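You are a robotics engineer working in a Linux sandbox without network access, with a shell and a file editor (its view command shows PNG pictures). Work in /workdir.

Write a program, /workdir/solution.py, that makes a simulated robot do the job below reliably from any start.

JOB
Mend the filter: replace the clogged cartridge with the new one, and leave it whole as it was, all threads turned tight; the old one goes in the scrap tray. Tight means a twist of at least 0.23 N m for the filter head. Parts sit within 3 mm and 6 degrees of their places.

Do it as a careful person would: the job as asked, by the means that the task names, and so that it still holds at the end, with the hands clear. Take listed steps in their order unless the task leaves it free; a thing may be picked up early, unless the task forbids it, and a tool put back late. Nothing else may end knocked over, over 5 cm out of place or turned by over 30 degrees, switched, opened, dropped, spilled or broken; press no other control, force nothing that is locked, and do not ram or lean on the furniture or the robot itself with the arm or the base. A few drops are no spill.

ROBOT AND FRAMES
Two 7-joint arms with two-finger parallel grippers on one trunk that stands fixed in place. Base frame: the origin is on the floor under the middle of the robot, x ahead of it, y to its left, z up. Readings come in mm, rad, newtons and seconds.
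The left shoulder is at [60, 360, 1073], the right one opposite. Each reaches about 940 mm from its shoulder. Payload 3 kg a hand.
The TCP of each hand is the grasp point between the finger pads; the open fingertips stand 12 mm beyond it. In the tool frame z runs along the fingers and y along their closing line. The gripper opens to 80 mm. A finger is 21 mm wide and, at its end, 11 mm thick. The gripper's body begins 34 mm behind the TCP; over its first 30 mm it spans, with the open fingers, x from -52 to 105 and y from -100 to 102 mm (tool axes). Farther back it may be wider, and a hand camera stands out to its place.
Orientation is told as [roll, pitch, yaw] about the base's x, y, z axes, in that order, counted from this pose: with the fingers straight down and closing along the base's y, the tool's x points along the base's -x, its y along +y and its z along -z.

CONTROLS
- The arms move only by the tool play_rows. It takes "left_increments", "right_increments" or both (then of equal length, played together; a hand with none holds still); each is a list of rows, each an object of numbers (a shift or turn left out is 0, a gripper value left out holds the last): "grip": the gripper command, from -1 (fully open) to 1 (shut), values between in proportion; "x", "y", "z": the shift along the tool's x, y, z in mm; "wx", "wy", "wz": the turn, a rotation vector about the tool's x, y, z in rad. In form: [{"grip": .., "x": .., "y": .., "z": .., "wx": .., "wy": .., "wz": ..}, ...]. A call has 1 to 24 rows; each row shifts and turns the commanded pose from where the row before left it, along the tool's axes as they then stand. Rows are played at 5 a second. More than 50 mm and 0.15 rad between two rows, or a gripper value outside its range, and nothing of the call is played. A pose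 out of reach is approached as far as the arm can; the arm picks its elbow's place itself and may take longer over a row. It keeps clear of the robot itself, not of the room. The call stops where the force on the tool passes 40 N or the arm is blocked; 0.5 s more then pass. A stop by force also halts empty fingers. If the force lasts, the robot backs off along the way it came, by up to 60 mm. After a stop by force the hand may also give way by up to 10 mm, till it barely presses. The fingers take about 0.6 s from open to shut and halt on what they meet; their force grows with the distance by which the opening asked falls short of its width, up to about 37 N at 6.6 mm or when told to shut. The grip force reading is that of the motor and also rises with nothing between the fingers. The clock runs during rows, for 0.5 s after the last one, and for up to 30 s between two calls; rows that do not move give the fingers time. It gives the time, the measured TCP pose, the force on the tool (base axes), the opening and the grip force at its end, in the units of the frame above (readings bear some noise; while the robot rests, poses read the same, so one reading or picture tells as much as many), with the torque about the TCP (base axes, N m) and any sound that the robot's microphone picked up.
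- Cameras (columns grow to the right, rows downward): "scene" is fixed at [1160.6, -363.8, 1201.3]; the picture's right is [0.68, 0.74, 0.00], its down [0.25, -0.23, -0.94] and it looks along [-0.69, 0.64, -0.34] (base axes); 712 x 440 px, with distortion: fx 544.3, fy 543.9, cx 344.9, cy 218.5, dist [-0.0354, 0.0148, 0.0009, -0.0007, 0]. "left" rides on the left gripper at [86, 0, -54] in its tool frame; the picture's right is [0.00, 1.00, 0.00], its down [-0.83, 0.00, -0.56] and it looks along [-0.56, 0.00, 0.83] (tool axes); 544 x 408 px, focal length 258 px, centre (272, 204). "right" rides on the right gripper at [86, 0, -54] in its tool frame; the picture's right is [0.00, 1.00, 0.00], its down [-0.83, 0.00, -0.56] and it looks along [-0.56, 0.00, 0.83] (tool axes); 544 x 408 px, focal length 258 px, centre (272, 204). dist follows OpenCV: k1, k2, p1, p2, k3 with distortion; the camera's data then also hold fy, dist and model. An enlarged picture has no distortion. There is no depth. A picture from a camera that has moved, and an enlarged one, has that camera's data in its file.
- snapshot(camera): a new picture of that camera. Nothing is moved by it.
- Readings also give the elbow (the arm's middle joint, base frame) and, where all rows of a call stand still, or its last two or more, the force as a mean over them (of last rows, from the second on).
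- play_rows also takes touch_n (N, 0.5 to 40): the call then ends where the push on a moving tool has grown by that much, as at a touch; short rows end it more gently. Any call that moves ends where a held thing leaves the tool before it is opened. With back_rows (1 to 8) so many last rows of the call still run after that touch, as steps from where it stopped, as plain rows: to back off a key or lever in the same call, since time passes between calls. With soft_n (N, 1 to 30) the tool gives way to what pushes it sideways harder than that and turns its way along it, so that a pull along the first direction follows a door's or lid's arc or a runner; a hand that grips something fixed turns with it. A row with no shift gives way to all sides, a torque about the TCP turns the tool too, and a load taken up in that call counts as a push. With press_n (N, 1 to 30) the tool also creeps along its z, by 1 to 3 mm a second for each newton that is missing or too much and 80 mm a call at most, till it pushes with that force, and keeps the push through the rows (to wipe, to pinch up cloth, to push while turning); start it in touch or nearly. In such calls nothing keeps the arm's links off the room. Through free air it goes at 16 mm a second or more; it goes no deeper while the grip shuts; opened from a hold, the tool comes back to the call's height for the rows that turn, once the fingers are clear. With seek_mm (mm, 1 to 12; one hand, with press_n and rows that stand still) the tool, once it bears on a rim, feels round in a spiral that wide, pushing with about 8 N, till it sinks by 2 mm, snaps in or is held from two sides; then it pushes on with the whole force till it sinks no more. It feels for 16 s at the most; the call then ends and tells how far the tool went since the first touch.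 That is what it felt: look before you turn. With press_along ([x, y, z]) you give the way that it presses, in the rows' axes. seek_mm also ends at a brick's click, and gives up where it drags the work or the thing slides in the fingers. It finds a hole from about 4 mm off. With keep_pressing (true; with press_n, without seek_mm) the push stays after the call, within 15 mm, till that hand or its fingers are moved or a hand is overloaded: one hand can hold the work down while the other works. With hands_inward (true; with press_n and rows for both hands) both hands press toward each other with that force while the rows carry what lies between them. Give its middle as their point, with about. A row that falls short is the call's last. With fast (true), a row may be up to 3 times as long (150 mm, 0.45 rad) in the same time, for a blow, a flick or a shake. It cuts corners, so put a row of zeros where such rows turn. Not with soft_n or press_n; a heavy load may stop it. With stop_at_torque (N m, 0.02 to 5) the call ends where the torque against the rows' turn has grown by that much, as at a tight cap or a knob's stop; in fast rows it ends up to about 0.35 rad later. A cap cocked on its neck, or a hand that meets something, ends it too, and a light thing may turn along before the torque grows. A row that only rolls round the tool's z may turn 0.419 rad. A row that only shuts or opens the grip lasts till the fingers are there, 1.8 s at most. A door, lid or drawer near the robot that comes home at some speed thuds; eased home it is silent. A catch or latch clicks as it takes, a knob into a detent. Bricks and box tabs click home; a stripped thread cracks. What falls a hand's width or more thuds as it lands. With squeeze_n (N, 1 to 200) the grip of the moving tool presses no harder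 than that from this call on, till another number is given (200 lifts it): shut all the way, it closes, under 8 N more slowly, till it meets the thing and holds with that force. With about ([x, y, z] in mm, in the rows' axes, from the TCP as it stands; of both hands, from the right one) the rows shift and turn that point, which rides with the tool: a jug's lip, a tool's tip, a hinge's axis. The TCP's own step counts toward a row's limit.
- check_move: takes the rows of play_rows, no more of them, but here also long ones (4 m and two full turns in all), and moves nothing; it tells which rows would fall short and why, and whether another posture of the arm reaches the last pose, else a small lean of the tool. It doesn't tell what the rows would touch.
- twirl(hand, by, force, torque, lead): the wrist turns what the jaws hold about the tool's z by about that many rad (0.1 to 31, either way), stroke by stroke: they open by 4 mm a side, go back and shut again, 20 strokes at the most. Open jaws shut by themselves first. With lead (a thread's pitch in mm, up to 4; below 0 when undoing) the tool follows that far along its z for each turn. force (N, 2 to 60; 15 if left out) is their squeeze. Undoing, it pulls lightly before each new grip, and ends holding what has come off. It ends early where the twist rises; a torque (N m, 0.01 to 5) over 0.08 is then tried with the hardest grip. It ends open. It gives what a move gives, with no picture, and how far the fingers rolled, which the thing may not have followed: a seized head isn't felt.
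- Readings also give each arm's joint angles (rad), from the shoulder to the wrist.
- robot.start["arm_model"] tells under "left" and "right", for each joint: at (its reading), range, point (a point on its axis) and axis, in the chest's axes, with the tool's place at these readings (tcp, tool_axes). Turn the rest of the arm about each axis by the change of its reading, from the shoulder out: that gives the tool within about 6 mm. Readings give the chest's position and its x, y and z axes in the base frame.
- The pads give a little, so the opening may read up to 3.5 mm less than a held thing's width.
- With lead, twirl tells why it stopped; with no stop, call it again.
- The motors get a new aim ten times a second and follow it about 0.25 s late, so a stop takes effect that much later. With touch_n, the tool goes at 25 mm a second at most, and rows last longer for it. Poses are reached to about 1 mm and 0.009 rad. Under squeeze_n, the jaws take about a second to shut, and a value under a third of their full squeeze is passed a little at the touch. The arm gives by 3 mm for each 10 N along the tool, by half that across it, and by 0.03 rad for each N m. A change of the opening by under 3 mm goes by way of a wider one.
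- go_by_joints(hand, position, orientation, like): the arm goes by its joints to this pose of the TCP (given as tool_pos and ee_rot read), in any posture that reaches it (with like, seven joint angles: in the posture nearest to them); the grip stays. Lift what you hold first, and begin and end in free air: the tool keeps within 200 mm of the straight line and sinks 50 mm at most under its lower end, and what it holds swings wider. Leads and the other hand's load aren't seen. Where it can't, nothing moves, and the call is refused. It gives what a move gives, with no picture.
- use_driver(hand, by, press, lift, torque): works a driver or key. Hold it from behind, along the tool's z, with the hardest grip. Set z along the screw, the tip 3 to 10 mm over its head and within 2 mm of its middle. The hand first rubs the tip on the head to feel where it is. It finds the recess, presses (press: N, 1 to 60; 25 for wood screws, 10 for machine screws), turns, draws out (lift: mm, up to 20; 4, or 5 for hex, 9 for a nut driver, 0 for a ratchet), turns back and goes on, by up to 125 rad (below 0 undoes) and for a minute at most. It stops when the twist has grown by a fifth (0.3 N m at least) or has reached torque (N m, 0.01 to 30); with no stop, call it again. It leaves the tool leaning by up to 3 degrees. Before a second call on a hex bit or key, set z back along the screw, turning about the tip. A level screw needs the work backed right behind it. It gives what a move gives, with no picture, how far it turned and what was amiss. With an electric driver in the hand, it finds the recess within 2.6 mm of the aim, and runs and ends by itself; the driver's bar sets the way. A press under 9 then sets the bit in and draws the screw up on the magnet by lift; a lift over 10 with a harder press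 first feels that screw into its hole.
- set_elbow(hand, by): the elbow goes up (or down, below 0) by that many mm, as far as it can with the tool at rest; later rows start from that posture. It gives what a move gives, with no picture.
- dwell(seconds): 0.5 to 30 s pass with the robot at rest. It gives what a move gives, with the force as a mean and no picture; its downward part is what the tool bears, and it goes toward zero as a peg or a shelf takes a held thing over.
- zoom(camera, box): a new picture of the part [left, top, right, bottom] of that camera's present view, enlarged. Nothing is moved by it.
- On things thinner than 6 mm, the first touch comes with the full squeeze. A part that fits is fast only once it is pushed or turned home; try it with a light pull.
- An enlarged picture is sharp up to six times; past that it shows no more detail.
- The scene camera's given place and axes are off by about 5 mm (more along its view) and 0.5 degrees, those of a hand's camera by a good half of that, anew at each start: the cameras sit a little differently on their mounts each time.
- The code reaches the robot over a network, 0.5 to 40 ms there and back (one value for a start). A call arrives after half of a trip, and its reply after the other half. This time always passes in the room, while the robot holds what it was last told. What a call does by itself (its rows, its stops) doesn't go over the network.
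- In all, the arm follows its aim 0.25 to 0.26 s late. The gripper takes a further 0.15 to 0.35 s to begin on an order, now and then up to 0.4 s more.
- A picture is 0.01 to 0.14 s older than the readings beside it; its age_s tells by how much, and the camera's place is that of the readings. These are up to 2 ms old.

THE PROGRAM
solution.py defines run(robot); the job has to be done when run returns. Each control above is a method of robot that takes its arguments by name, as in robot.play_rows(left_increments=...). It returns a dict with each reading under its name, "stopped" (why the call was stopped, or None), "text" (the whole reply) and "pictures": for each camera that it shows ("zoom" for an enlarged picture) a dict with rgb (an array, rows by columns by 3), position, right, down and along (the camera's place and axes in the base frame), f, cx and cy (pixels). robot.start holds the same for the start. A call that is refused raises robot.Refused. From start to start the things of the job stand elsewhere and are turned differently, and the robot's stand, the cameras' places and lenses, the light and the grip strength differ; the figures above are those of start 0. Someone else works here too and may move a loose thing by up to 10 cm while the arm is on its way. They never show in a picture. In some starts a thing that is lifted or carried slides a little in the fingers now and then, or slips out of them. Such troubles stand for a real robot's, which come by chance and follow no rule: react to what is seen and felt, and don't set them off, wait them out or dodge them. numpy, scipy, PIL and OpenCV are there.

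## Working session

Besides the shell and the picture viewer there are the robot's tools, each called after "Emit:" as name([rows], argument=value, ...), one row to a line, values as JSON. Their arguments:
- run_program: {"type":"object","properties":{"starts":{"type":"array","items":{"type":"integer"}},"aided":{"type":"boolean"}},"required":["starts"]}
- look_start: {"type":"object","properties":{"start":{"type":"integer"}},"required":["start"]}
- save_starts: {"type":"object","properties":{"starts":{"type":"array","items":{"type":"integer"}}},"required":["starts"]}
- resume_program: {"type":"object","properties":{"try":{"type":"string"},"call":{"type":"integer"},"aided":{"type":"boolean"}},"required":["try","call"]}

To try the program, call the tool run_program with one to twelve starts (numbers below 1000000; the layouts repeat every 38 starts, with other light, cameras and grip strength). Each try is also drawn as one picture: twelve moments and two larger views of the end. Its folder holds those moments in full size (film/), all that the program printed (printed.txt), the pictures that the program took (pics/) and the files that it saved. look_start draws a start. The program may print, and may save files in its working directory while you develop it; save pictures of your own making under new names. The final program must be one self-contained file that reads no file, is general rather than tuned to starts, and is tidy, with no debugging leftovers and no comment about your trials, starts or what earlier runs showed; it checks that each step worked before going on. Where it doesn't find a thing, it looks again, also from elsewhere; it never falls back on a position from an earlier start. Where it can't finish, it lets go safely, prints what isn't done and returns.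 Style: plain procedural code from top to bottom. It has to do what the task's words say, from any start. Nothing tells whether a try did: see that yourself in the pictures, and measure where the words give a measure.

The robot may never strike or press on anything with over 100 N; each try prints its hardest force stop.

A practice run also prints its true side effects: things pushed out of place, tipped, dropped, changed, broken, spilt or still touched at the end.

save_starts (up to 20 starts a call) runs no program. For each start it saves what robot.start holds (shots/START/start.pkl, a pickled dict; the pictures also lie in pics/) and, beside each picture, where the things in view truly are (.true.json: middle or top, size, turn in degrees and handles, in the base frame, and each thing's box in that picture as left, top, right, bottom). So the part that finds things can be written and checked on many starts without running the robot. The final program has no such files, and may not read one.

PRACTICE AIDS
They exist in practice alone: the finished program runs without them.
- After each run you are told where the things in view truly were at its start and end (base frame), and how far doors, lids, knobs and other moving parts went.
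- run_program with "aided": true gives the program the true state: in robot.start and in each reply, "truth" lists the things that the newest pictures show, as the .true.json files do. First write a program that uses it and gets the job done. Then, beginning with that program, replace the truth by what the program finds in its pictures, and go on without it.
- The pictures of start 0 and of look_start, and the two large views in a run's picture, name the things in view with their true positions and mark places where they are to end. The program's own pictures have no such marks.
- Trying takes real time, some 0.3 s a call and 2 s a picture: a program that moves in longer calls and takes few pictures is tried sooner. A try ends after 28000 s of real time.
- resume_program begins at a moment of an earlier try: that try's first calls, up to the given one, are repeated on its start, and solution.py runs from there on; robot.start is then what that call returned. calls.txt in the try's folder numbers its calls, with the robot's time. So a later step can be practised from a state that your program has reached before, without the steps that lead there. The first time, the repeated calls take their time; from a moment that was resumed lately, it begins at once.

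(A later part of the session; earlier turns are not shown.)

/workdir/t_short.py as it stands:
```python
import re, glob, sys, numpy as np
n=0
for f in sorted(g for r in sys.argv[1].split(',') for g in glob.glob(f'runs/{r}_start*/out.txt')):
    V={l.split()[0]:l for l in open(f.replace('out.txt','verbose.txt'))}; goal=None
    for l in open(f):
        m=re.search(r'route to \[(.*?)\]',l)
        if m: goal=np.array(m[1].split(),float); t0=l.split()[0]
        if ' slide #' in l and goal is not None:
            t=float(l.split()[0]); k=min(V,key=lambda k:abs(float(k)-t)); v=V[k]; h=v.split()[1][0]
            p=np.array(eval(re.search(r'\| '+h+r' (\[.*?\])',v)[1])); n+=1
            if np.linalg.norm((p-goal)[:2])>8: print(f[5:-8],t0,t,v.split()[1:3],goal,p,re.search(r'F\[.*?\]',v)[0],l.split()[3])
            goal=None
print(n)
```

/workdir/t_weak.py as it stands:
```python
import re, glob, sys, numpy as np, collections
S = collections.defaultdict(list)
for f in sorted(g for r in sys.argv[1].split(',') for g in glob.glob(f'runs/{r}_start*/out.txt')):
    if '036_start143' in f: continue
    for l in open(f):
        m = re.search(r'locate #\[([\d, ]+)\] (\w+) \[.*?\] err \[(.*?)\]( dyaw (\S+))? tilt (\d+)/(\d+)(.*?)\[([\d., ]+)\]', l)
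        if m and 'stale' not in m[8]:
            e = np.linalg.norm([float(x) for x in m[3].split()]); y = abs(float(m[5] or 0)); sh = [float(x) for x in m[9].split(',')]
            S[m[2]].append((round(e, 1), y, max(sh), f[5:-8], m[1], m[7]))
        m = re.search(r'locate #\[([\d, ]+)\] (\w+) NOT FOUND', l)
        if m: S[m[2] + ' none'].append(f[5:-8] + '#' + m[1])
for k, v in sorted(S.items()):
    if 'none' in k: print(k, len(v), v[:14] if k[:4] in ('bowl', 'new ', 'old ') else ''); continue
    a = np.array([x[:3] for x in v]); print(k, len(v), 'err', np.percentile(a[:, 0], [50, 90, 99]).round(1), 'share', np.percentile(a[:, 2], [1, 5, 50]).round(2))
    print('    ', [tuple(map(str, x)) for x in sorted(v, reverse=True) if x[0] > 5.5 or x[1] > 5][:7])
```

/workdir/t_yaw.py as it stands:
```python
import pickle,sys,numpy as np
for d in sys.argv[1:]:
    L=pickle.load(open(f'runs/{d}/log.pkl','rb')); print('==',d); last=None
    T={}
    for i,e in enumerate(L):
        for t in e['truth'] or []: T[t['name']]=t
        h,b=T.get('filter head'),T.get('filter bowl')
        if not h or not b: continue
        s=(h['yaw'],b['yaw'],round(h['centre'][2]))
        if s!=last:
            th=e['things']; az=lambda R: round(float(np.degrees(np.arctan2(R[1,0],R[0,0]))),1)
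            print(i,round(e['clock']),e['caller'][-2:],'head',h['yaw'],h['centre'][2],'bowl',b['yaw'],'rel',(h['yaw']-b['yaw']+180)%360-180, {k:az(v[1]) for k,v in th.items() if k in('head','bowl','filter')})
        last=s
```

Emit:
run_program(starts=[147,148,152,186,126,127,128,129,130,131,132,133], aided=true)

```text
start 147: the program ran to its end; ended at 682 s after 346 calls; force stops 0; side effects: none; picture: runs/039_start147/film.png
truly, at the start (base frame, mm): filter bowl middle [771.0, 205.0, 819.0], turned -81.0 degrees; new cartridge middle [762.0, 86.0, 830.0], turned 63.0 degrees; filter head middle [771.0, 205.0, 879.0], turned -81.0 degrees; tray top [647.0, 80.0, 784.0], turned -84.0 degrees; scrap tray middle [647.0, 80.0, 792.0], turned -84.0 degrees
truly, at the end (base frame, mm): filter bowl middle [771.0, 206.0, 819.0], turned -83.0 degrees; filter head middle [771.0, 206.0, 879.0], turned -81.0 degrees; clogged cartridge middle [646.0, 81.0, 834.0], turned -67.0 degrees; tray top [647.0, 80.0, 784.0], turned -84.0 degrees
truly, parts that move: right upper drawer slides from 0 (shut) to 410 (open) mm: 0 at the start, 0 to 0 on the way, 0 at the end; counter cupboard door turns from 0 (shut) to 105 (open) degrees: 0 at the start, 0 to 0 on the way, 0 at the end

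start 148: the program ran to its end; ended at 698 s after 363 calls; force stops 0; side effects: none; picture: runs/039_start148/film.png
truly, at the start (base frame, mm): filter bowl middle [755.0, -82.0, 819.0], turned -68.0 degrees; new cartridge middle [767.0, 33.0, 830.0], turned 87.0 degrees; filter head middle [755.0, -82.0, 879.0], turned -68.0 degrees; tray top [810.0, -215.0, 784.0], turned 0.0 degrees; scrap tray middle [810.0, -215.0, 792.0], turned 0.0 degrees
truly, at the end (base frame, mm): filter bowl middle [754.0, -83.0, 819.0], turned -67.0 degrees; new cartridge middle [754.0, -83.0, 835.0], turned 87.0 degrees; filter head middle [754.0, -83.0, 879.0], turned -68.0 degrees; clogged cartridge middle [808.0, -217.0, 834.0], turned -66.0 degrees; tray top [810.0, -215.0, 784.0], turned 0.0 degrees
truly, parts that move: counter cupboard door turns from 0 (shut) to 105 (open) degrees: 0 at the start, 0 to 0 on the way, 0 at the end; right upper drawer slides from 0 (shut) to 410 (open) mm: 0 at the start, 0 to 0 on the way, 0 at the end

start 152: the program ran to its end; ended at 699 s after 352 calls; force stops 0; side effects: none; picture: runs/039_start152/film.png
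truly, at the start (base frame, mm): filter bowl middle [656.0, 282.0, 819.0], turned -55.0 degrees; new cartridge middle [811.0, 323.0, 830.0], turned -14.0 degrees; filter head middle [656.0, 282.0, 879.0], turned -55.0 degrees; tray top [710.0, -15.0, 784.0], turned 0.0 degrees; scrap tray middle [710.0, -15.0, 792.0], turned 0.0 degrees
truly, at the end (base frame, mm): filter bowl middle [655.0, 282.0, 819.0], turned -57.0 degrees; filter head middle [655.0, 282.0, 879.0], turned -55.0 degrees; clogged cartridge middle [709.0, -16.0, 834.0], turned -69.0 degrees; tray top [710.0, -15.0, 784.0], turned 0.0 degrees
truly, parts that move: right upper drawer slides from 0 (shut) to 410 (open) mm: 0 at the start, 0 to 0 on the way, 0 at the end; counter cupboard door turns from 0 (shut) to 105 (open) degrees: 0 at the start, 0 to 0 on the way, 0 at the end

start 186: the program ran to its end; ended at 710 s after 364 calls; force stops 0; side effects: none; picture: runs/039_start186/film.png
truly, at the start (base frame, mm): filter bowl middle [755.0, -82.0, 819.0], turned -68.0 degrees; new cartridge middle [767.0, 33.0, 830.0], turned 87.0 degrees; filter head middle [755.0, -82.0, 879.0], turned -68.0 degrees; tray top [810.0, -215.0, 784.0], turned 0.0 degrees; scrap tray middle [810.0, -215.0, 792.0], turned 0.0 degrees
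truly, at the end (base frame, mm): filter bowl middle [752.0, -83.0, 819.0], turned -67.0 degrees; new cartridge middle [752.0, -83.0, 835.0], turned 86.0 degrees; filter head middle [752.0, -83.0, 879.0], turned -68.0 degrees; clogged cartridge middle [808.0, -217.0, 834.0], turned -66.0 degrees; tray top [810.0, -215.0, 784.0], turned 0.0 degrees
truly, parts that move: counter cupboard door turns from 0 (shut) to 105 (open) degrees: 0 at the start, 0 to 0 on the way, 0 at the end; right upper drawer slides from 0 (shut) to 410 (open) mm: 0 at the start, 0 to 0 on the way, 0 at the end

start 126: the program ran to its end; ended at 823 s after 439 calls; force stops 0; side effects: none; picture: runs/039_start126/film.png
truly, at the start (base frame, mm): filter bowl middle [609.0, 274.0, 819.0], turned -93.0 degrees; new cartridge middle [742.0, 325.0, 830.0], turned 116.0 degrees; filter head middle [609.0, 274.0, 879.0], turned -93.0 degrees; tray top [744.0, 139.0, 784.0], turned 63.0 degrees
truly, at the end (base frame, mm): filter bowl middle [610.0, 273.0, 819.0], turned -87.0 degrees; new cartridge middle [609.0, 273.0, 835.0], turned 114.0 degrees; filter head middle [610.0, 273.0, 879.0], turned -94.0 degrees; clogged cartridge middle [740.0, 138.0, 834.0], turned -87.0 degrees; tray top [744.0, 139.0, 784.0], turned 63.0 degrees
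truly, parts that move: right upper drawer slides from 0 (shut) to 410 (open) mm: 0 at the start, 0 to 0 on the way, 0 at the end; counter cupboard door turns from 0 (shut) to 105 (open) degrees: 0 at the start, 0 to 0 on the way, 0 at the end
Trouble: a part slipped out of the fingers
Trouble: the filter head isn't felt where it was seen

start 127: the program ran to its end; ended at 661 s after 344 calls; force stops 0; side effects: none; picture: runs/039_start127/film.png
truly, at the start (base frame, mm): filter bowl middle [692.0, -81.0, 819.0], turned -116.0 degrees; new cartridge middle [715.0, 98.0, 830.0], turned -40.0 degrees; filter head middle [692.0, -81.0, 879.0], turned -116.0 degrees; tray top [832.0, -115.0, 784.0], turned 126.0 degrees
truly, at the end (base frame, mm): filter bowl middle [692.0, -81.0, 819.0], turned -114.0 degrees; new cartridge middle [692.0, -81.0, 835.0], turned -38.0 degrees; filter head middle [692.0, -81.0, 879.0], turned -116.0 degrees; clogged cartridge middle [830.0, -114.0, 834.0], turned -111.0 degrees; tray top [832.0, -115.0, 784.0], turned 126.0 degrees
truly, parts that move: counter cupboard door turns from 0 (shut) to 105 (open) degrees: 0 at the start, 0 to 0 on the way, 0 at the end; right upper drawer slides from 0 (shut) to 410 (open) mm: 0 at the start, 0 to 0 on the way, 0 at the end

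start 128: the program ran to its end; ended at 682 s after 364 calls; force stops 0; side effects: none; picture: runs/039_start128/film.png
truly, at the start (base frame, mm): filter bowl middle [715.0, 68.0, 819.0], turned -101.0 degrees; new cartridge middle [808.0, 58.0, 830.0], turned 13.0 degrees; filter head middle [715.0, 68.0, 879.0], turned -101.0 degrees; tray top [710.0, -65.0, 784.0], turned 0.0 degrees; scrap tray middle [710.0, -65.0, 792.0], turned 0.0 degrees
truly, at the end (base frame, mm): filter bowl middle [715.0, 67.0, 819.0], turned -101.0 degrees; filter head middle [715.0, 67.0, 879.0], turned -100.0 degrees; clogged cartridge middle [710.0, -64.0, 834.0], turned -113.0 degrees; tray top [710.0, -65.0, 784.0], turned 0.0 degrees
truly, parts that move: counter cupboard door turns from 0 (shut) to 105 (open) degrees: 0 at the start, 0 to 0 on the way, 0 at the end; right upper drawer slides from 0 (shut) to 410 (open) mm: 0 at the start, 0 to 0 on the way, 0 at the end

start 129: the program ran to its end; ended at 665 s after 348 calls; force stops 0; side effects: none; picture: runs/039_start129/film.png
truly, at the start (base frame, mm): filter bowl middle [668.0, 30.0, 819.0], turned -25.0 degrees; new cartridge middle [772.0, -46.0, 830.0], turned -42.0 degrees; filter head middle [668.0, 30.0, 879.0], turned -25.0 degrees; tray top [710.0, -165.0, 784.0], turned 0.0 degrees; scrap tray middle [710.0, -165.0, 792.0], turned 0.0 degrees; lid middle [930.0, 300.0, 828.0], turned -90.0 degrees
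truly, at the end (base frame, mm): filter bowl middle [668.0, 30.0, 819.0], turned -23.0 degrees; filter head middle [668.0, 30.0, 879.0], turned -25.0 degrees; clogged cartridge middle [710.0, -165.0, 834.0], turned -22.0 degrees; tray top [710.0, -165.0, 784.0], turned 0.0 degrees
truly, parts that move: counter cupboard door turns from 0 (shut) to 105 (open) degrees: 0 at the start, 0 to 0 on the way, 0 at the end; right upper drawer slides from 0 (shut) to 410 (open) mm: 0 at the start, 0 to 0 on the way, 0 at the end

start 130: the program ran to its end; ended at 694 s after 384 calls; force stops 0; side effects: none; picture: runs/039_start130/film.png
truly, at the start (base frame, mm): filter bowl middle [641.0, 243.0, 819.0], turned -57.0 degrees; new cartridge middle [728.0, 307.0, 830.0], turned 141.0 degrees; filter head middle [641.0, 243.0, 879.0], turned -57.0 degrees; tray top [722.0, 105.0, 784.0], turned -101.0 degrees
truly, at the end (base frame, mm): filter bowl middle [640.0, 242.0, 819.0], turned -58.0 degrees; new cartridge middle [639.0, 242.0, 835.0], turned 143.0 degrees; filter head middle [640.0, 242.0, 879.0], turned -58.0 degrees; clogged cartridge middle [722.0, 106.0, 834.0], turned -45.0 degrees; tray top [722.0, 105.0, 784.0], turned -101.0 degrees
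truly, parts that move: right upper drawer slides from 0 (shut) to 410 (open) mm: 0 at the start, 0 to 0 on the way, 0 at the end; counter cupboard door turns from 0 (shut) to 105 (open) degrees: 0 at the start, 0 to 0 on the way, 0 at the end
Trouble: a part slipped out of the fingers

start 131: the program ran to its end; ended at 696 s after 372 calls; force stops 0; side effects: none; picture: runs/039_start131/film.png
truly, at the start (base frame, mm): filter bowl middle [636.0, 136.0, 819.0], turned -112.0 degrees; new cartridge middle [767.0, 183.0, 830.0], turned 35.0 degrees; filter head middle [636.0, 136.0, 879.0], turned -112.0 degrees; tray top [660.0, -65.0, 784.0], turned 0.0 degrees; scrap tray middle [660.0, -65.0, 792.0], turned 0.0 degrees
truly, at the end (base frame, mm): filter bowl middle [638.0, 136.0, 819.0], turned -111.0 degrees; filter head middle [638.0, 136.0, 879.0], turned -112.0 degrees; clogged cartridge middle [656.0, -64.0, 834.0], turned -111.0 degrees; tray top [660.0, -65.0, 784.0], turned 0.0 degrees
truly, parts that move: counter cupboard door turns from 0 (shut) to 105 (open) degrees: 0 at the start, 0 to 0 on the way, 0 at the end; right upper drawer slides from 0 (shut) to 410 (open) mm: 0 at the start, 0 to 0 on the way, 0 at the end

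start 132: the program ran to its end; ended at 682 s after 349 calls; force stops 0; side effects: none; picture: runs/039_start132/film.png
truly, at the start (base frame, mm): filter bowl middle [740.0, 115.0, 819.0], turned -90.0 degrees; new cartridge middle [662.0, 16.0, 830.0], turned -96.0 degrees; filter head middle [740.0, 115.0, 879.0], turned -90.0 degrees; tray top [710.0, -165.0, 784.0], turned 0.0 degrees; scrap tray middle [710.0, -165.0, 792.0], turned 0.0 degrees
truly, at the end (base frame, mm): filter bowl middle [741.0, 116.0, 819.0], turned -91.0 degrees; filter head middle [741.0, 116.0, 879.0], turned -90.0 degrees; clogged cartridge middle [708.0, -166.0, 834.0], turned -90.0 degrees; tray top [710.0, -165.0, 784.0], turned 0.0 degrees
truly, parts that move: right upper drawer slides from 0 (shut) to 410 (open) mm: 0 at the start, 0 to 0 on the way, 0 at the end; counter cupboard door turns from 0 (shut) to 105 (open) degrees: 0 at the start, 0 to 0 on the way, 0 at the end
Trouble: a part slipped out of the fingers

start 133: the program ran to its end; ended at 689 s after 354 calls; force stops 0; side effects: none; picture: runs/039_start133/film.png
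truly, at the start (base frame, mm): filter bowl middle [750.0, 257.0, 819.0], turned -72.0 degrees; new cartridge middle [663.0, 303.0, 830.0], turned 3.0 degrees; filter head middle [750.0, 257.0, 879.0], turned -72.0 degrees; tray top [710.0, -15.0, 784.0], turned 0.0 degrees; scrap tray middle [710.0, -15.0, 792.0], turned 0.0 degrees
truly, at the end (base frame, mm): filter bowl middle [750.0, 257.0, 819.0], turned -70.0 degrees; filter head middle [750.0, 257.0, 879.0], turned -72.0 degrees; clogged cartridge middle [708.0, -17.0, 834.0], turned -68.0 degrees; tray top [710.0, -15.0, 784.0], turned 0.0 degrees
truly, parts that move: right upper drawer slides from 0 (shut) to 410 (open) mm: 0 at the start, 0 to 0 on the way, 0 at the end; counter cupboard door turns from 0 (shut) to 105 (open) degrees: 0 at the start, 0 to 0 on the way, 0 at the end
```

```bash
cd /workdir && python3 t_short.py 039; python3 t_weak.py 039 | tail -20 | cut -c1-220; awk '$1>380' runs/039_start126/out.txt | cut -c1-230
```

```text
72
bowl 40 err [1.6 2.5 2.9] share [0.33 0.42 0.52]
     []
filter 84 err [0.8 1.3 1.6] share [0.68 0.72 0.84]
     []
head 66 err [0.8 1.6 1.8] share [0.69 0.75 0.86]
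     []
head none 2 
new 39 err [0.8 1.5 1.9] share [0.99 1.   1.  ]
     []
old 40 err [0.8 1.1 1.5] share [1. 1. 1.]
     []
tray 40 err [2.1 3.3 3.8] share [0.57 0.66 0.93]
     []
 380.6  slide #30 head [606.5  79.6 853.3] err [-0.5  0.6  0.3] dyaw 0.4 tilt 0/1 True True [-0.6  0.   0.6] [ 0.5  0.1 -0.4] 
 385.2  release r [605.9  78.5 838.3] yaw 2.71 lean 0.00 w 24.0 ['head [605.3  78.8 836. ]']
 389.4  locate #[31] head [604.9  79.1 835.8] err [-0.1  0.2 -0.2] dyaw 0.3 tilt 0/0 [0.75] 
 389.4  shift old in_the_tray
 407.6   locate #[32] old [585.8 192.3 834.8] err [-0.2 -0.7 -0.2] tilt 0/0 [1.0] 
 420.7   seize old l [586.  192.3 874.4] yaw -0.39 lean 0.00 w 41.1 dz 0.6 
 420.7   route to [740.4 138.6 873.4] n 14 z [98, 98, 46, 46, 46] 
 429.2   slide #35 old [740.3 139.7 878.5] err [ 0.3 -0.3 -0.5] tilt 0/0 False True [-0.1  0.2  0.6] [-0.7  0.4 -0.1] 
 429.2   locate #[35] tray [741.2 138.3 792.3] err [-2.8 -0.7  0.3] dyaw 0.4 tilt 0/0 [0.7] 
 436.9   release l [740.6 138.5 873.4] yaw -0.36 lean 0.00 w 41.1 ['old [740.5 138.6 833.8]']
 441.1   locate #[36] old [739.7 137.4 833.8] err [-0.3 -0.6 -0.2] tilt 0/0 [1.0] 
 441.1  shift new in_the_bowl
 447.9   locate #[37] new [741.5 323.9 829.8] err [-0.5 -1.1 -0.2] tilt 0/0 [1.0] 
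 459.2   seize new l [741.4 324.1 869.7] yaw -0.00 lean 0.01 w 40.5 dz 0.9 
 459.2   route to [586.3 192.2 874.7] n 18 z [11, 11, 11, 11, 97, 97] 
 468.0   slide #40 new [587.  191.7 930.9] err [-0.  -0.3 -0.1] tilt 0/0 True True [ 0.1  0.3 -0.1] [0.  0.6 0. ] 
 468.0   locate #[40] bowl [583.3 191.9 818.8] err [-2.7 -1.1 -0.2] tilt 0/0 [0.56] 
 478.4   release l [581.9 192.6 874.7] yaw -0.00 lean 0.01 w 40.5 ['new [582.  192.6 834.8]']
 482.4   locate #[41] new [582.  191.8 834.8] err [-0.  -1.2 -0.2] tilt 0/0 [1.0] 
 482.4   locate #[41] bowl [580.3 191.9 818.8] err [-2.7 -1.1 -0.2] tilt 0/0 [0.57] 
 482.4  shift head on_the_bowl
 493.8   locate #[42] head [605.   78.9 835.8] err [-0.1 -0.1 -0.2] dyaw 0.3 tilt 0/0 [0.9] 
 503.4   !! seize Trouble("the filter head isn't felt where it was seen")
 503.4  AT r [605.9  78.9 829.7] yaw -0.43 lean 0.00 w 39.9 #44 bowl [583.0, 193.0, 819.0] y-85.0 t0 | new [582.0, 193.0, 835.0] y117.0 t0 | head [633.0, 12.0, 814.0] y169.0 t0 | tray [744.0, 139.0, 792.0] y63.0 t0 | old [740.0, 1
 503.4  let_go 
 508.8  look_over 
 515.4   locate #[46] head NOT FOUND [0.0] 
 518.9   locate #[46, 47] head [632.8  10.8 835.8] err [-0.2 -1.2 -0.2] dyaw -0.6 tilt 0/0 [0.0, 0.86, 0.86, 0.85, 0.9, 0.48, 0.17, 0.13, 0.13, 0.09, 0.09, 0.13, 0.12, 0.25, 0.25, 0.31, 0.25, 0.07, 0.11, 0.43, 0.29, 0.22] [4s]
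 527.0   locate #[48] tray [740.3 138.6 792.3] err [-3.7 -0.4  0.3] dyaw 0.3 tilt 0/0 [0.88] 
 529.1   locate #[49] new [581.2 192.1 834.8] err [-0.8 -0.9 -0.2] tilt 0/0 [1.0] 
 530.4   locate #[50] bowl [580.5 192.7 818.8] err [-2.5 -0.3 -0.2] tilt 0/0 [0.49] 
 532.5   locate #[51] old [739.1 137.7 833.8] err [-0.9 -0.3 -0.2] tilt 0/0 [1.0] 
 532.5  shift head on_the_bowl
 541.5   locate #[52] head [632.3  11.1 835.8] err [-0.7 -0.9 -0.2] dyaw -0.1 tilt 0/0 [0.75] 
 551.4   seize head l [633.   11.4 838.2] yaw 2.95 lean 0.01 w 24.1 dz 0.1 
 551.4   route to [580.5 193.3 911.1] n 20 z [-56, -32, -32, -32, 19, 46, 46] 
 560.6   slide #55 head [580.7 193.  955.5] err [1.8 0.1 1.5] dyaw 0.2 tilt 0/4 True True [-0.3 -1.3  1.7] [0.1 0.7 0.1] 
 560.6   locate #[55] bowl [582.9 194.1 818.8] err [-0.1  1.1 -0.2] tilt 0/0 [0.5] 
 565.5   release l [583.1 193.4 919.5] yaw -1.67 lean 0.01 w 24.0 ['head [583.1 192.8 917.2]']
 570.1   locate #[56] head [582.5 191.9 908.4] err [-0.5 -1.  -0.6] dyaw -0.3 tilt 0/0 [0.85] 
 570.1  clamp head
 584.9   locate #[57] head [583.1 193.2 907.7] err [ 0.1 -0.  -1.3] dyaw -0.2 tilt 1/0 [0.86] 
 596.1   locate #[59] head [583.1 193.7 907.5] err [ 0.1  0.5 -1.5] dyaw -0.3 tilt 1/0 [0.86] 
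 605.3  clamp l [580.1 193.  823.8] yaw -0.00 lean 1.43 w 54.9 elbows 367 
 605.3  tighten_thread turned -4.0 z 908.8
 622.8   seek r [583.7 192.  910.7] yaw 1.46 lean 0.00 w 23.7 turned -4.1
 754.0   STOP stopped in row 20 (right hand): the torque grew by the amount asked; the commanded pose is now the measured one
 754.0   twist -1.60 True T -0.14 turned 14.0 z 901.4 
 768.6   nip_up True T 0.38 turned -1.0 
 768.6  tighten_thread True elbows 387 torque 0.38 z 901.3 turned -1.0 
 768.6  release r [583.2 191.8 903.6] yaw 1.51 lean 0.00 w 24.1 ['head [583.3 192.7 901.3]']
 779.1  shift filter back_home
 793.2   locate #[60] filter [582.6 192.1 900.8] err [-0.4 -1.  -0.2] dyaw 0.3 tilt 0/0 [0.85] 
 803.0   seize filter l [582.7 191.7 903.5] yaw -1.62 lean 0.01 w 23.7 dz 0.4 
 803.0   route to [608.5 273.  903.1] n 8 z [16, 16, 16] 
 806.3   slide #63 filter [606.8 273.9 916.2] err [-0.2 -1.   0.2] dyaw -0.2 tilt 0/0 True True [ 0.2  0.2 -0.2] [0.1 0.2 0.1] 
 809.6   release l [609.6 272.7 903.7] yaw -1.63 lean 0.01 w 23.7 ['filter [609.6 273.  901.4]']
 813.8   locate #[64] filter [609.5 272.1 900.8] err [-0.5 -0.9 -0.2] dyaw 0.4 tilt 0/0 [0.84] 
 813.8  look_over 
 817.0   locate #[65] tray [740.4 138.8 792.3] err [-3.6 -0.2  0.3] dyaw 0.3 tilt 0/0 [0.88] 
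 818.3   locate #[66] old [739.2 137.6 833.8] err [-0.8 -0.4 -0.2] tilt 0/0 [1.0] 
 820.6   locate #[67] filter [608.6 272.4 900.8] err [-1.4 -0.6 -0.2] dyaw -1.3 tilt 0/0 [0.72] 
 823.2  END cpu 56 pics 68 bowl [610.0, 273.0, 819.0] y-87.0 t0 | new [609.0, 273.0, 835.0] y114.0 t0 | head [610.0, 273.0, 879.0] y-94.0 t0 | tray [744.0, 139.0, 792.0] y63.0 t0 | old [740.0, 138.0, 834.0] y-87.0 t0
```

```bash
cd /workdir && awk '$1<=381' runs/039_start126/out.txt | cut -c1-230; python3 t_yaw.py 039_start126 | cut -c1-200 | head -70
```

```text
   0.0  survey 
   0.0   first_sight counter 777.5 tray [716.7 116.7 790. ] | filter [604.8 274.2 898.5] err [-4.2  0.2 -2.5] dyaw -87.0 tilt 0/0 <<<< | new [739.2 320.1 827.5] err [-2.8 -4.9 -2.5] tilt 0/0 <<<< [4s]
  43.4   calibrate left counter 779.8 mount [-0.5 -0.2  2. ] [ 0. -0. -0.] [608.4 273.2 900.8] err [-0.6 -0.9 -0.2] dyaw -0.6 tilt 0/0 [0.84, 0.85] [8s]
  46.9   front_edge 534.4337785699997 
  48.9   front_edge 535.4337785699997 
  53.0   locate #[5] new [740.3 323.9 829.8] err [-1.7 -1.1 -0.2] tilt 0/0 [1.0] 
  55.4   locate #[6] tray [741.2 138.8 792.3] err [-2.8 -0.2  0.3] dyaw 0.2 tilt 0/0 [0.38, 1.0, 1.0, 1.0, 1.0, 0.44, 0.45] 
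  59.5  survey bare 2406 ends (np.float64(-195.22007502969623), np.float64(639.8776092433504)) scene [-0.4  2.5 -4.3] 
  59.5  shift filter at_the_edge
  66.5   locate #[8] filter [608.6 273.3 900.8] err [-0.4 -0.7 -0.2] dyaw -0.5 tilt 0/0 [0.87] 
  76.2   seize filter l [608.9 273.7 903.5] yaw -1.63 lean 0.01 w 24.0 dz 0.4 
  76.2   route to [582.5 190.4 903.1] n 8 z [16, 16, 17] 
  79.9   slide #11 filter [581.6 191.  917.6] err [-0.4 -0.9  0.6] dyaw 0.4 tilt 0/0 True True [-1.   0.2  0. ] [ 0.1  0.2 -0. ] 
  84.4   release l [582.  190.7 903.5] yaw -1.62 lean 0.00 w 24.0 ['filter [582.  190.3 901.2]']
  88.6   locate #[12] filter [581.7 190.2 900.8] err [-0.3 -0.8 -0.2] dyaw -0.4 tilt 0/0 [0.86] 
 104.5  calibrate right counter 779.8 mount [-2.  -2.7 -9.4] [-0.  -0.2 -0.1] [582.  190.9 900.8] err [-0.  -0.1 -0.2] dyaw 0.4 tilt 0/0 [0.86, 0.86] [6s]
 104.5  clamp filter
 129.4   locate #[16] filter [581.9 191.1 900.8] err [-0.1  0.  -0.2] dyaw 0.2 tilt 0/0 [0.8] 
 141.0   locate #[18] filter [582.1 191.1 900.8] err [ 0.1  0.1 -0.2] dyaw 0.6 tilt 0/0 [0.76] 
 153.9  clamp l [578.6 191.4 823.5] yaw 0.00 lean 1.43 w 54.7 elbows 368 
 153.9  undo_thread 
 269.0  undo_thread r [582.4 190.8 928.2] yaw -3.12 lean 0.00 w 23.9 turned 94 
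 274.9  route to [625.4  49.6 838.1] n 15 z [120, 120, 93, 40, 40] 
 278.8  AT r [617.8 165.9 958.4] yaw 2.77 lean 0.00 w 0.2 #20 bowl [586.0, 192.0, 819.0] y-85.0 t0 | new [742.0, 325.0, 830.0] y116.0 t0 | head [586.0, 192.0, 887.0] y1.0 t0 | tray [744.0, 139.0, 792.0] y63.0 t0 | old [587.0, 193.
 278.8  let_go 
 284.8  look_over 
 297.4   locate #[22] head NOT FOUND [0.0] 
 300.8   locate #[22, 23] head [584.9 192.6 909.3] err [-1.5  0.6  0.3] dyaw -1.4 tilt 1/0 [0.0, 0.2, 0.2, 0.2, 0.2, 0.2, 0.23, 0.88, 0.88, 0.88, 0.2, 0.2, 0.87, 0.22, 0.26, 0.26, 0.07, 0.19, 0.19, 0.23, 0.39, 0.15] [3s]
 306.9   locate #[24] tray [740.2 138.6 792.3] err [-3.8 -0.4  0.3] dyaw 0.2 tilt 0/0 [0.95] 
 308.9   locate #[25] new [740.6 324.1 829.8] err [-1.4 -0.9 -0.2] tilt 0/0 [1.0] 
 308.9  clamp head
 325.1   locate #[26] head [586.4 192.3 910.1] err [0.2 0.3 1.1] dyaw -0.7 tilt 1/0 [0.91] 
 336.5   locate #[28] head [586.4 192.2 910. ] err [0.2 0.2 1. ] dyaw -0.4 tilt 0/0 [0.91] 
 345.6  clamp l [583.7 192.3 823.3] yaw 0.01 lean 1.43 w 55.0 elbows 390 
 345.6  undo_thread 
 367.1  undo_thread r [585.6 192.5 928.1] yaw -3.13 lean 0.01 w 24.0 turned -87 
 373.2  route to [606.1  79.7 838.1] n 13 z [120, 120, 93, 40, 17] 
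 380.6  slide #30 head [606.5  79.6 853.3] err [-0.5  0.6  0.3] dyaw 0.4 tilt 0/1 True True [-0.6  0.   0.6] [ 0.5  0.1 -0.4] 
== 039_start126
0 12 ['calibrate', 'look_from'] head -93.0 879.0 bowl -93.0 rel 0.0 {'filter': 0.0}
11 80 ['shift', 'put'] head -94.0 895.0 bowl -94.0 rel 0.0 {'filter': 86.4}
12 89 ['shift', 'put'] head -93.0 879.0 bowl -93.0 rel 0.0 {'filter': 87.0}
19 275 ['unscrew', 'put'] head 1.0 904.0 bowl -92.0 rel 93.0 {'head': -178.7, 'bowl': 87.7}
20 279 ['run', 'advance'] head 1.0 887.0 bowl -85.0 rel 86.0 {'head': 158.6, 'bowl': 87.7}
29 373 ['unscrew', 'put'] head -179.0 904.0 bowl -85.0 rel -94.0 {'head': 0.9, 'bowl': 87.7}
30 381 ['unscrew', 'put'] head 155.0 831.0 bowl -85.0 rel -120.0 {'head': -24.6, 'bowl': 87.7}
31 389 ['unscrew', 'put'] head 155.0 814.0 bowl -85.0 rel -120.0 {'head': -24.6, 'bowl': 87.7}
44 503 ['run', 'advance'] head 169.0 814.0 bowl -85.0 rel -106.0 {'head': -24.7, 'bowl': 87.7}
55 561 ['shift', 'put'] head -96.0 932.0 bowl -85.0 rel -11.0 {'head': 84.2, 'bowl': 87.7}
56 570 ['shift', 'put'] head -96.0 887.0 bowl -85.0 rel -11.0 {'head': 84.2, 'bowl': 87.7}
60 793 ['hover', 'close_look'] head -93.0 879.0 bowl -86.0 rel -7.0 {'filter': 86.7}
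63 806 ['shift', 'put'] head -93.0 894.0 bowl -87.0 rel -6.0 {'filter': 86.8}
64 814 ['shift', 'put'] head -94.0 879.0 bowl -87.0 rel -7.0 {'filter': 86.3}
```

Emit:
run_program(starts=[134,135,136,137,158,159,160,161,162,163,164,165], aided=true)

```text
start 134: the program ran to its end; ended at 872 s after 461 calls; force stops 0; side effects: none; picture: runs/040_start134/film.png
truly, at the start (base frame, mm): filter bowl middle [789.0, 53.0, 819.0], turned -71.0 degrees; new cartridge middle [743.0, 198.0, 830.0], turned 39.0 degrees; filter head middle [789.0, 53.0, 879.0], turned -71.0 degrees; tray top [652.0, 1.0, 784.0], turned -167.0 degrees; scrap tray middle [652.0, 1.0, 792.0], turned -167.0 degrees; lid middle [880.0, 400.0, 828.0], turned -90.0 degrees
truly, at the end (base frame, mm): filter bowl middle [788.0, 53.0, 819.0], turned 105.0 degrees; new cartridge middle [788.0, 53.0, 835.0], turned 72.0 degrees; filter head middle [788.0, 53.0, 879.0], turned 110.0 degrees; clogged cartridge middle [655.0, -4.0, 834.0], turned 56.0 degrees; tray top [652.0, -7.0, 784.0], turned -170.0 degrees
truly, parts that move: right upper drawer slides from 0 (shut) to 410 (open) mm: 0 at the start, 0 to 0 on the way, 0 at the end; counter cupboard door turns from 0 (shut) to 105 (open) degrees: 0 at the start, 0 to 0 on the way, 0 at the end
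Trouble: a part slipped out of the fingers

start 135: the program ran to its end; ended at 694 s after 361 calls; force stops 0; side effects: none; picture: runs/040_start135/film.png
truly, at the start (base frame, mm): filter bowl middle [709.0, -8.0, 819.0], turned -13.0 degrees; new cartridge middle [595.0, 68.0, 830.0], turned 24.0 degrees; filter head middle [709.0, -8.0, 879.0], turned -13.0 degrees; tray top [610.0, -165.0, 784.0], turned 0.0 degrees; scrap tray middle [610.0, -165.0, 792.0], turned 0.0 degrees; lid middle [830.0, 300.0, 828.0], turned -90.0 degrees; body butter jar middle [830.0, 300.0, 805.0], turned -90.0 degrees; hairbrush middle [910.0, 179.0, 800.0], turned 172.0 degrees
truly, at the end (base frame, mm): filter bowl middle [708.0, -7.0, 819.0], turned -11.0 degrees; new cartridge middle [709.0, -7.0, 835.0], turned 25.0 degrees; filter head middle [708.0, -7.0, 879.0], turned -13.0 degrees; clogged cartridge middle [608.0, -165.0, 834.0], turned -23.0 degrees; tray top [610.0, -165.0, 784.0], turned 0.0 degrees; scrap tray middle [610.0, -165.0, 792.0], turned 0.0 degrees
truly, parts that move: counter cupboard door turns from 0 (shut) to 105 (open) degrees: 0 at the start, 0 to 0 on the way, 0 at the end; right upper drawer slides from 0 (shut) to 410 (open) mm: 0 at the start, 0 to 0 on the way, 0 at the end

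start 136: the program ran to its end; ended at 746 s after 402 calls; force stops 0; side effects: none; picture: runs/040_start136/film.png
truly, at the start (base frame, mm): filter bowl middle [712.0, 133.0, 819.0], turned -91.0 degrees; new cartridge middle [886.0, 141.0, 830.0], turned -40.0 degrees; filter head middle [712.0, 133.0, 879.0], turned -91.0 degrees; tray top [807.0, -61.0, 784.0], turned -95.0 degrees; scrap tray middle [807.0, -61.0, 792.0], turned -95.0 degrees
truly, at the end (base frame, mm): filter bowl middle [712.0, 134.0, 819.0], turned -92.0 degrees; filter head middle [712.0, 134.0, 879.0], turned -91.0 degrees; clogged cartridge middle [806.0, -63.0, 834.0], turned -90.0 degrees; tray top [807.0, -61.0, 784.0], turned -95.0 degrees
truly, parts that move: right upper drawer slides from 0 (shut) to 410 (open) mm: 0 at the start, 0 to 0 on the way, 0 at the end; counter cupboard door turns from 0 (shut) to 105 (open) degrees: 0 at the start, 0 to 0 on the way, 0 at the end

start 137: the program ran to its end; ended at 1461 s after 871 calls; force stops 0; side effects: none; picture: runs/040_start137/film.png
truly, at the start (base frame, mm): filter bowl middle [671.0, 260.0, 819.0], turned -88.0 degrees; new cartridge middle [811.0, 108.0, 830.0], turned 114.0 degrees; filter head middle [671.0, 260.0, 879.0], turned -88.0 degrees; tray top [682.0, 53.0, 784.0], turned -148.0 degrees; scrap tray middle [682.0, 53.0, 792.0], turned -148.0 degrees
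truly, at the end (base frame, mm): filter bowl middle [635.0, -101.0, 819.0], turned -92.0 degrees; new cartridge middle [786.0, 139.0, 830.0], turned 11.0 degrees; filter head middle [775.0, -99.0, 814.0], turned -87.0 degrees; clogged cartridge middle [681.0, 52.0, 834.0], turned -93.0 degrees; tray top [682.0, 53.0, 784.0], turned -148.0 degrees
truly, parts that move: right upper drawer slides from 0 (shut) to 410 (open) mm: 0 at the start, 0 to 0 on the way, 0 at the end; counter cupboard door turns from 0 (shut) to 105 (open) degrees: 0 at the start, 0 to 0 on the way, 0 at the end
Trouble: something is in the way of the new cartridge
Trouble: something is in the way of the new cartridge
Trouble: something is in the way of the new cartridge
Trouble: something is in the way of the new cartridge
Trouble: something is in the way of the new cartridge
Trouble: something is in the way of the new cartridge
Trouble: something is in the way of the new cartridge
Trouble: something is in the way of the new cartridge
Trouble: something is in the way of the new cartridge
Not done: the filter is not screwed shut on the new cartridge
Not done: the filter is not back in its place

start 158: the program ran to its end; ended at 709 s after 366 calls; force stops 0; side effects: none; picture: runs/040_start158/film.png
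truly, at the start (base frame, mm): filter bowl middle [598.0, 243.0, 819.0], turned -131.0 degrees; new cartridge middle [686.0, 254.0, 830.0], turned 106.0 degrees; filter head middle [598.0, 243.0, 879.0], turned -131.0 degrees; tray top [643.0, 61.0, 784.0], turned 106.0 degrees; scrap tray middle [643.0, 61.0, 792.0], turned 106.0 degrees
truly, at the end (base frame, mm): filter bowl middle [599.0, 242.0, 819.0], turned -132.0 degrees; filter head middle [599.0, 242.0, 879.0], turned -133.0 degrees; clogged cartridge middle [643.0, 60.0, 834.0], turned -135.0 degrees; tray top [643.0, 61.0, 784.0], turned 106.0 degrees
truly, parts that move: right upper drawer slides from 0 (shut) to 410 (open) mm: 0 at the start, 0 to 0 on the way, 0 at the end; counter cupboard door turns from 0 (shut) to 105 (open) degrees: 0 at the start, 0 to 0 on the way, 0 at the end

start 159: the program ran to its end; ended at 672 s after 343 calls; force stops 0; side effects: none; picture: runs/040_start159/film.png
truly, at the start (base frame, mm): filter bowl middle [749.0, 219.0, 819.0], turned -117.0 degrees; new cartridge middle [704.0, 111.0, 830.0], turned -28.0 degrees; filter head middle [749.0, 219.0, 879.0], turned -117.0 degrees; tray top [760.0, -65.0, 784.0], turned 0.0 degrees; scrap tray middle [760.0, -65.0, 792.0], turned 0.0 degrees
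truly, at the end (base frame, mm): filter bowl middle [750.0, 219.0, 819.0], turned -116.0 degrees; filter head middle [750.0, 219.0, 879.0], turned -116.0 degrees; clogged cartridge middle [759.0, -66.0, 834.0], turned -113.0 degrees; tray top [760.0, -65.0, 784.0], turned 0.0 degrees
truly, parts that move: right upper drawer slides from 0 (shut) to 410 (open) mm: 0 at the start, 0 to 0 on the way, 0 at the end; counter cupboard door turns from 0 (shut) to 105 (open) degrees: 0 at the start, 0 to 0 on the way, 0 at the end

start 160: the program ran to its end; ended at 730 s after 386 calls; force stops 0; side effects: none; picture: runs/040_start160/film.png
truly, at the start (base frame, mm): filter bowl middle [608.0, 208.0, 819.0], turned -125.0 degrees; new cartridge middle [609.0, 49.0, 830.0], turned 85.0 degrees; filter head middle [608.0, 208.0, 879.0], turned -125.0 degrees; tray top [660.0, -65.0, 784.0], turned 0.0 degrees; scrap tray middle [660.0, -65.0, 792.0], turned 0.0 degrees
truly, at the end (base frame, mm): filter bowl middle [609.0, 208.0, 819.0], turned -123.0 degrees; filter head middle [609.0, 208.0, 879.0], turned -125.0 degrees; clogged cartridge middle [660.0, -66.0, 834.0], turned -179.0 degrees; tray top [660.0, -65.0, 784.0], turned 0.0 degrees
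truly, parts that move: right upper drawer slides from 0 (shut) to 410 (open) mm: 0 at the start, 0 to 0 on the way, 0 at the end; counter cupboard door turns from 0 (shut) to 105 (open) degrees: 0 at the start, 0 to 0 on the way, 0 at the end

start 161: the program ran to its end; ended at 706 s after 355 calls; force stops 0; side effects: none; picture: runs/040_start161/film.png
truly, at the start (base frame, mm): filter bowl middle [755.0, 152.0, 819.0], turned -156.0 degrees; new cartridge middle [903.0, 124.0, 830.0], turned -109.0 degrees; filter head middle [755.0, 152.0, 879.0], turned -156.0 degrees; tray top [760.0, -115.0, 784.0], turned 0.0 degrees; scrap tray middle [760.0, -115.0, 792.0], turned 0.0 degrees
truly, at the end (base frame, mm): filter bowl middle [755.0, 151.0, 819.0], turned -155.0 degrees; filter head middle [755.0, 151.0, 879.0], turned -156.0 degrees; clogged cartridge middle [758.0, -116.0, 834.0], turned -156.0 degrees; tray top [760.0, -115.0, 784.0], turned 0.0 degrees
truly, parts that move: right upper drawer slides from 0 (shut) to 410 (open) mm: 0 at the start, 0 to 0 on the way, 0 at the end; counter cupboard door turns from 0 (shut) to 105 (open) degrees: 0 at the start, 0 to 0 on the way, 0 at the end

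start 162: the program ran to its end; ended at 717 s after 368 calls; force stops 0; side effects: none; picture: runs/040_start162/film.png
truly, at the start (base frame, mm): filter bowl middle [725.0, 3.0, 819.0], turned -137.0 degrees; new cartridge middle [867.0, 11.0, 830.0], turned 103.0 degrees; filter head middle [725.0, 3.0, 879.0], turned -137.0 degrees; tray top [760.0, -215.0, 784.0], turned 0.0 degrees; scrap tray middle [760.0, -215.0, 792.0], turned 0.0 degrees; lid middle [980.0, 250.0, 828.0], turned -90.0 degrees; body butter jar middle [980.0, 250.0, 805.0], turned -90.0 degrees
truly, at the end (base frame, mm): filter bowl middle [726.0, 3.0, 819.0], turned -136.0 degrees; filter head middle [726.0, 3.0, 879.0], turned -136.0 degrees; clogged cartridge middle [759.0, -215.0, 834.0], turned -135.0 degrees; tray top [760.0, -215.0, 784.0], turned 0.0 degrees
truly, parts that move: right upper drawer slides from 0 (shut) to 410 (open) mm: 0 at the start, 0 to 0 on the way, 0 at the end; counter cupboard door turns from 0 (shut) to 105 (open) degrees: 0 at the start, 0 to 0 on the way, 0 at the end

start 163: the program ran to its end; ended at 740 s after 371 calls; force stops 0; side effects: none; picture: runs/040_start163/film.png
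truly, at the start (base frame, mm): filter bowl middle [844.0, 235.0, 819.0], turned -53.0 degrees; new cartridge middle [907.0, 47.0, 830.0], turned 56.0 degrees; filter head middle [844.0, 235.0, 879.0], turned -53.0 degrees; tray top [759.0, 67.0, 784.0], turned -178.0 degrees; scrap tray middle [759.0, 67.0, 792.0], turned -178.0 degrees
truly, at the end (base frame, mm): filter bowl middle [844.0, 235.0, 819.0], turned -53.0 degrees; new cartridge middle [845.0, 235.0, 835.0], turned 57.0 degrees; filter head middle [844.0, 235.0, 879.0], turned -53.0 degrees; clogged cartridge middle [758.0, 66.0, 834.0], turned -55.0 degrees; tray top [759.0, 67.0, 784.0], turned -178.0 degrees
truly, parts that move: right upper drawer slides from 0 (shut) to 410 (open) mm: 0 at the start, 0 to 0 on the way, 0 at the end; counter cupboard door turns from 0 (shut) to 105 (open) degrees: 0 at the start, 0 to 0 on the way, 0 at the end
Trouble: a part slipped out of the fingers

start 164: the program ran to its end; ended at 983 s after 507 calls; force stops 0; side effects: none; picture: runs/040_start164/film.png
truly, at the start (base frame, mm): filter bowl middle [609.0, 274.0, 819.0], turned -93.0 degrees; new cartridge middle [742.0, 325.0, 830.0], turned 116.0 degrees; filter head middle [609.0, 274.0, 879.0], turned -93.0 degrees; tray top [744.0, 139.0, 784.0], turned 63.0 degrees; scrap tray middle [744.0, 139.0, 792.0], turned 63.0 degrees
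truly, at the end (base frame, mm): filter bowl middle [610.0, 275.0, 819.0], turned -93.0 degrees; filter head middle [610.0, 275.0, 879.0], turned -93.0 degrees; clogged cartridge middle [742.0, 138.0, 834.0], turned -90.0 degrees; tray top [744.0, 139.0, 784.0], turned 63.0 degrees
truly, parts that move: right upper drawer slides from 0 (shut) to 410 (open) mm: 0 at the start, 0 to 0 on the way, 0 at the end; counter cupboard door turns from 0 (shut) to 105 (open) degrees: 0 at the start, 0 to 0 on the way, 0 at the end

start 165: the program ran to its end; ended at 714 s after 380 calls; force stops 0; side effects: none; picture: runs/040_start165/film.png
truly, at the start (base frame, mm): filter bowl middle [692.0, -81.0, 819.0], turned -116.0 degrees; new cartridge middle [715.0, 98.0, 830.0], turned -40.0 degrees; filter head middle [692.0, -81.0, 879.0], turned -116.0 degrees; tray top [832.0, -115.0, 784.0], turned 126.0 degrees; lid middle [980.0, 250.0, 828.0], turned -90.0 degrees
truly, at the end (base frame, mm): filter bowl middle [692.0, -82.0, 819.0], turned -112.0 degrees; new cartridge middle [692.0, -82.0, 835.0], turned -36.0 degrees; filter head middle [692.0, -82.0, 879.0], turned -115.0 degrees; clogged cartridge middle [830.0, -116.0, 834.0], turned -111.0 degrees; tray top [832.0, -115.0, 784.0], turned 126.0 degrees
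truly, parts that move: counter cupboard door turns from 0 (shut) to 105 (open) degrees: 0 at the start, 0 to 0 on the way, 0 at the end; right upper drawer slides from 0 (shut) to 410 (open) mm: 0 at the start, 0 to 0 on the way, 0 at the end
```

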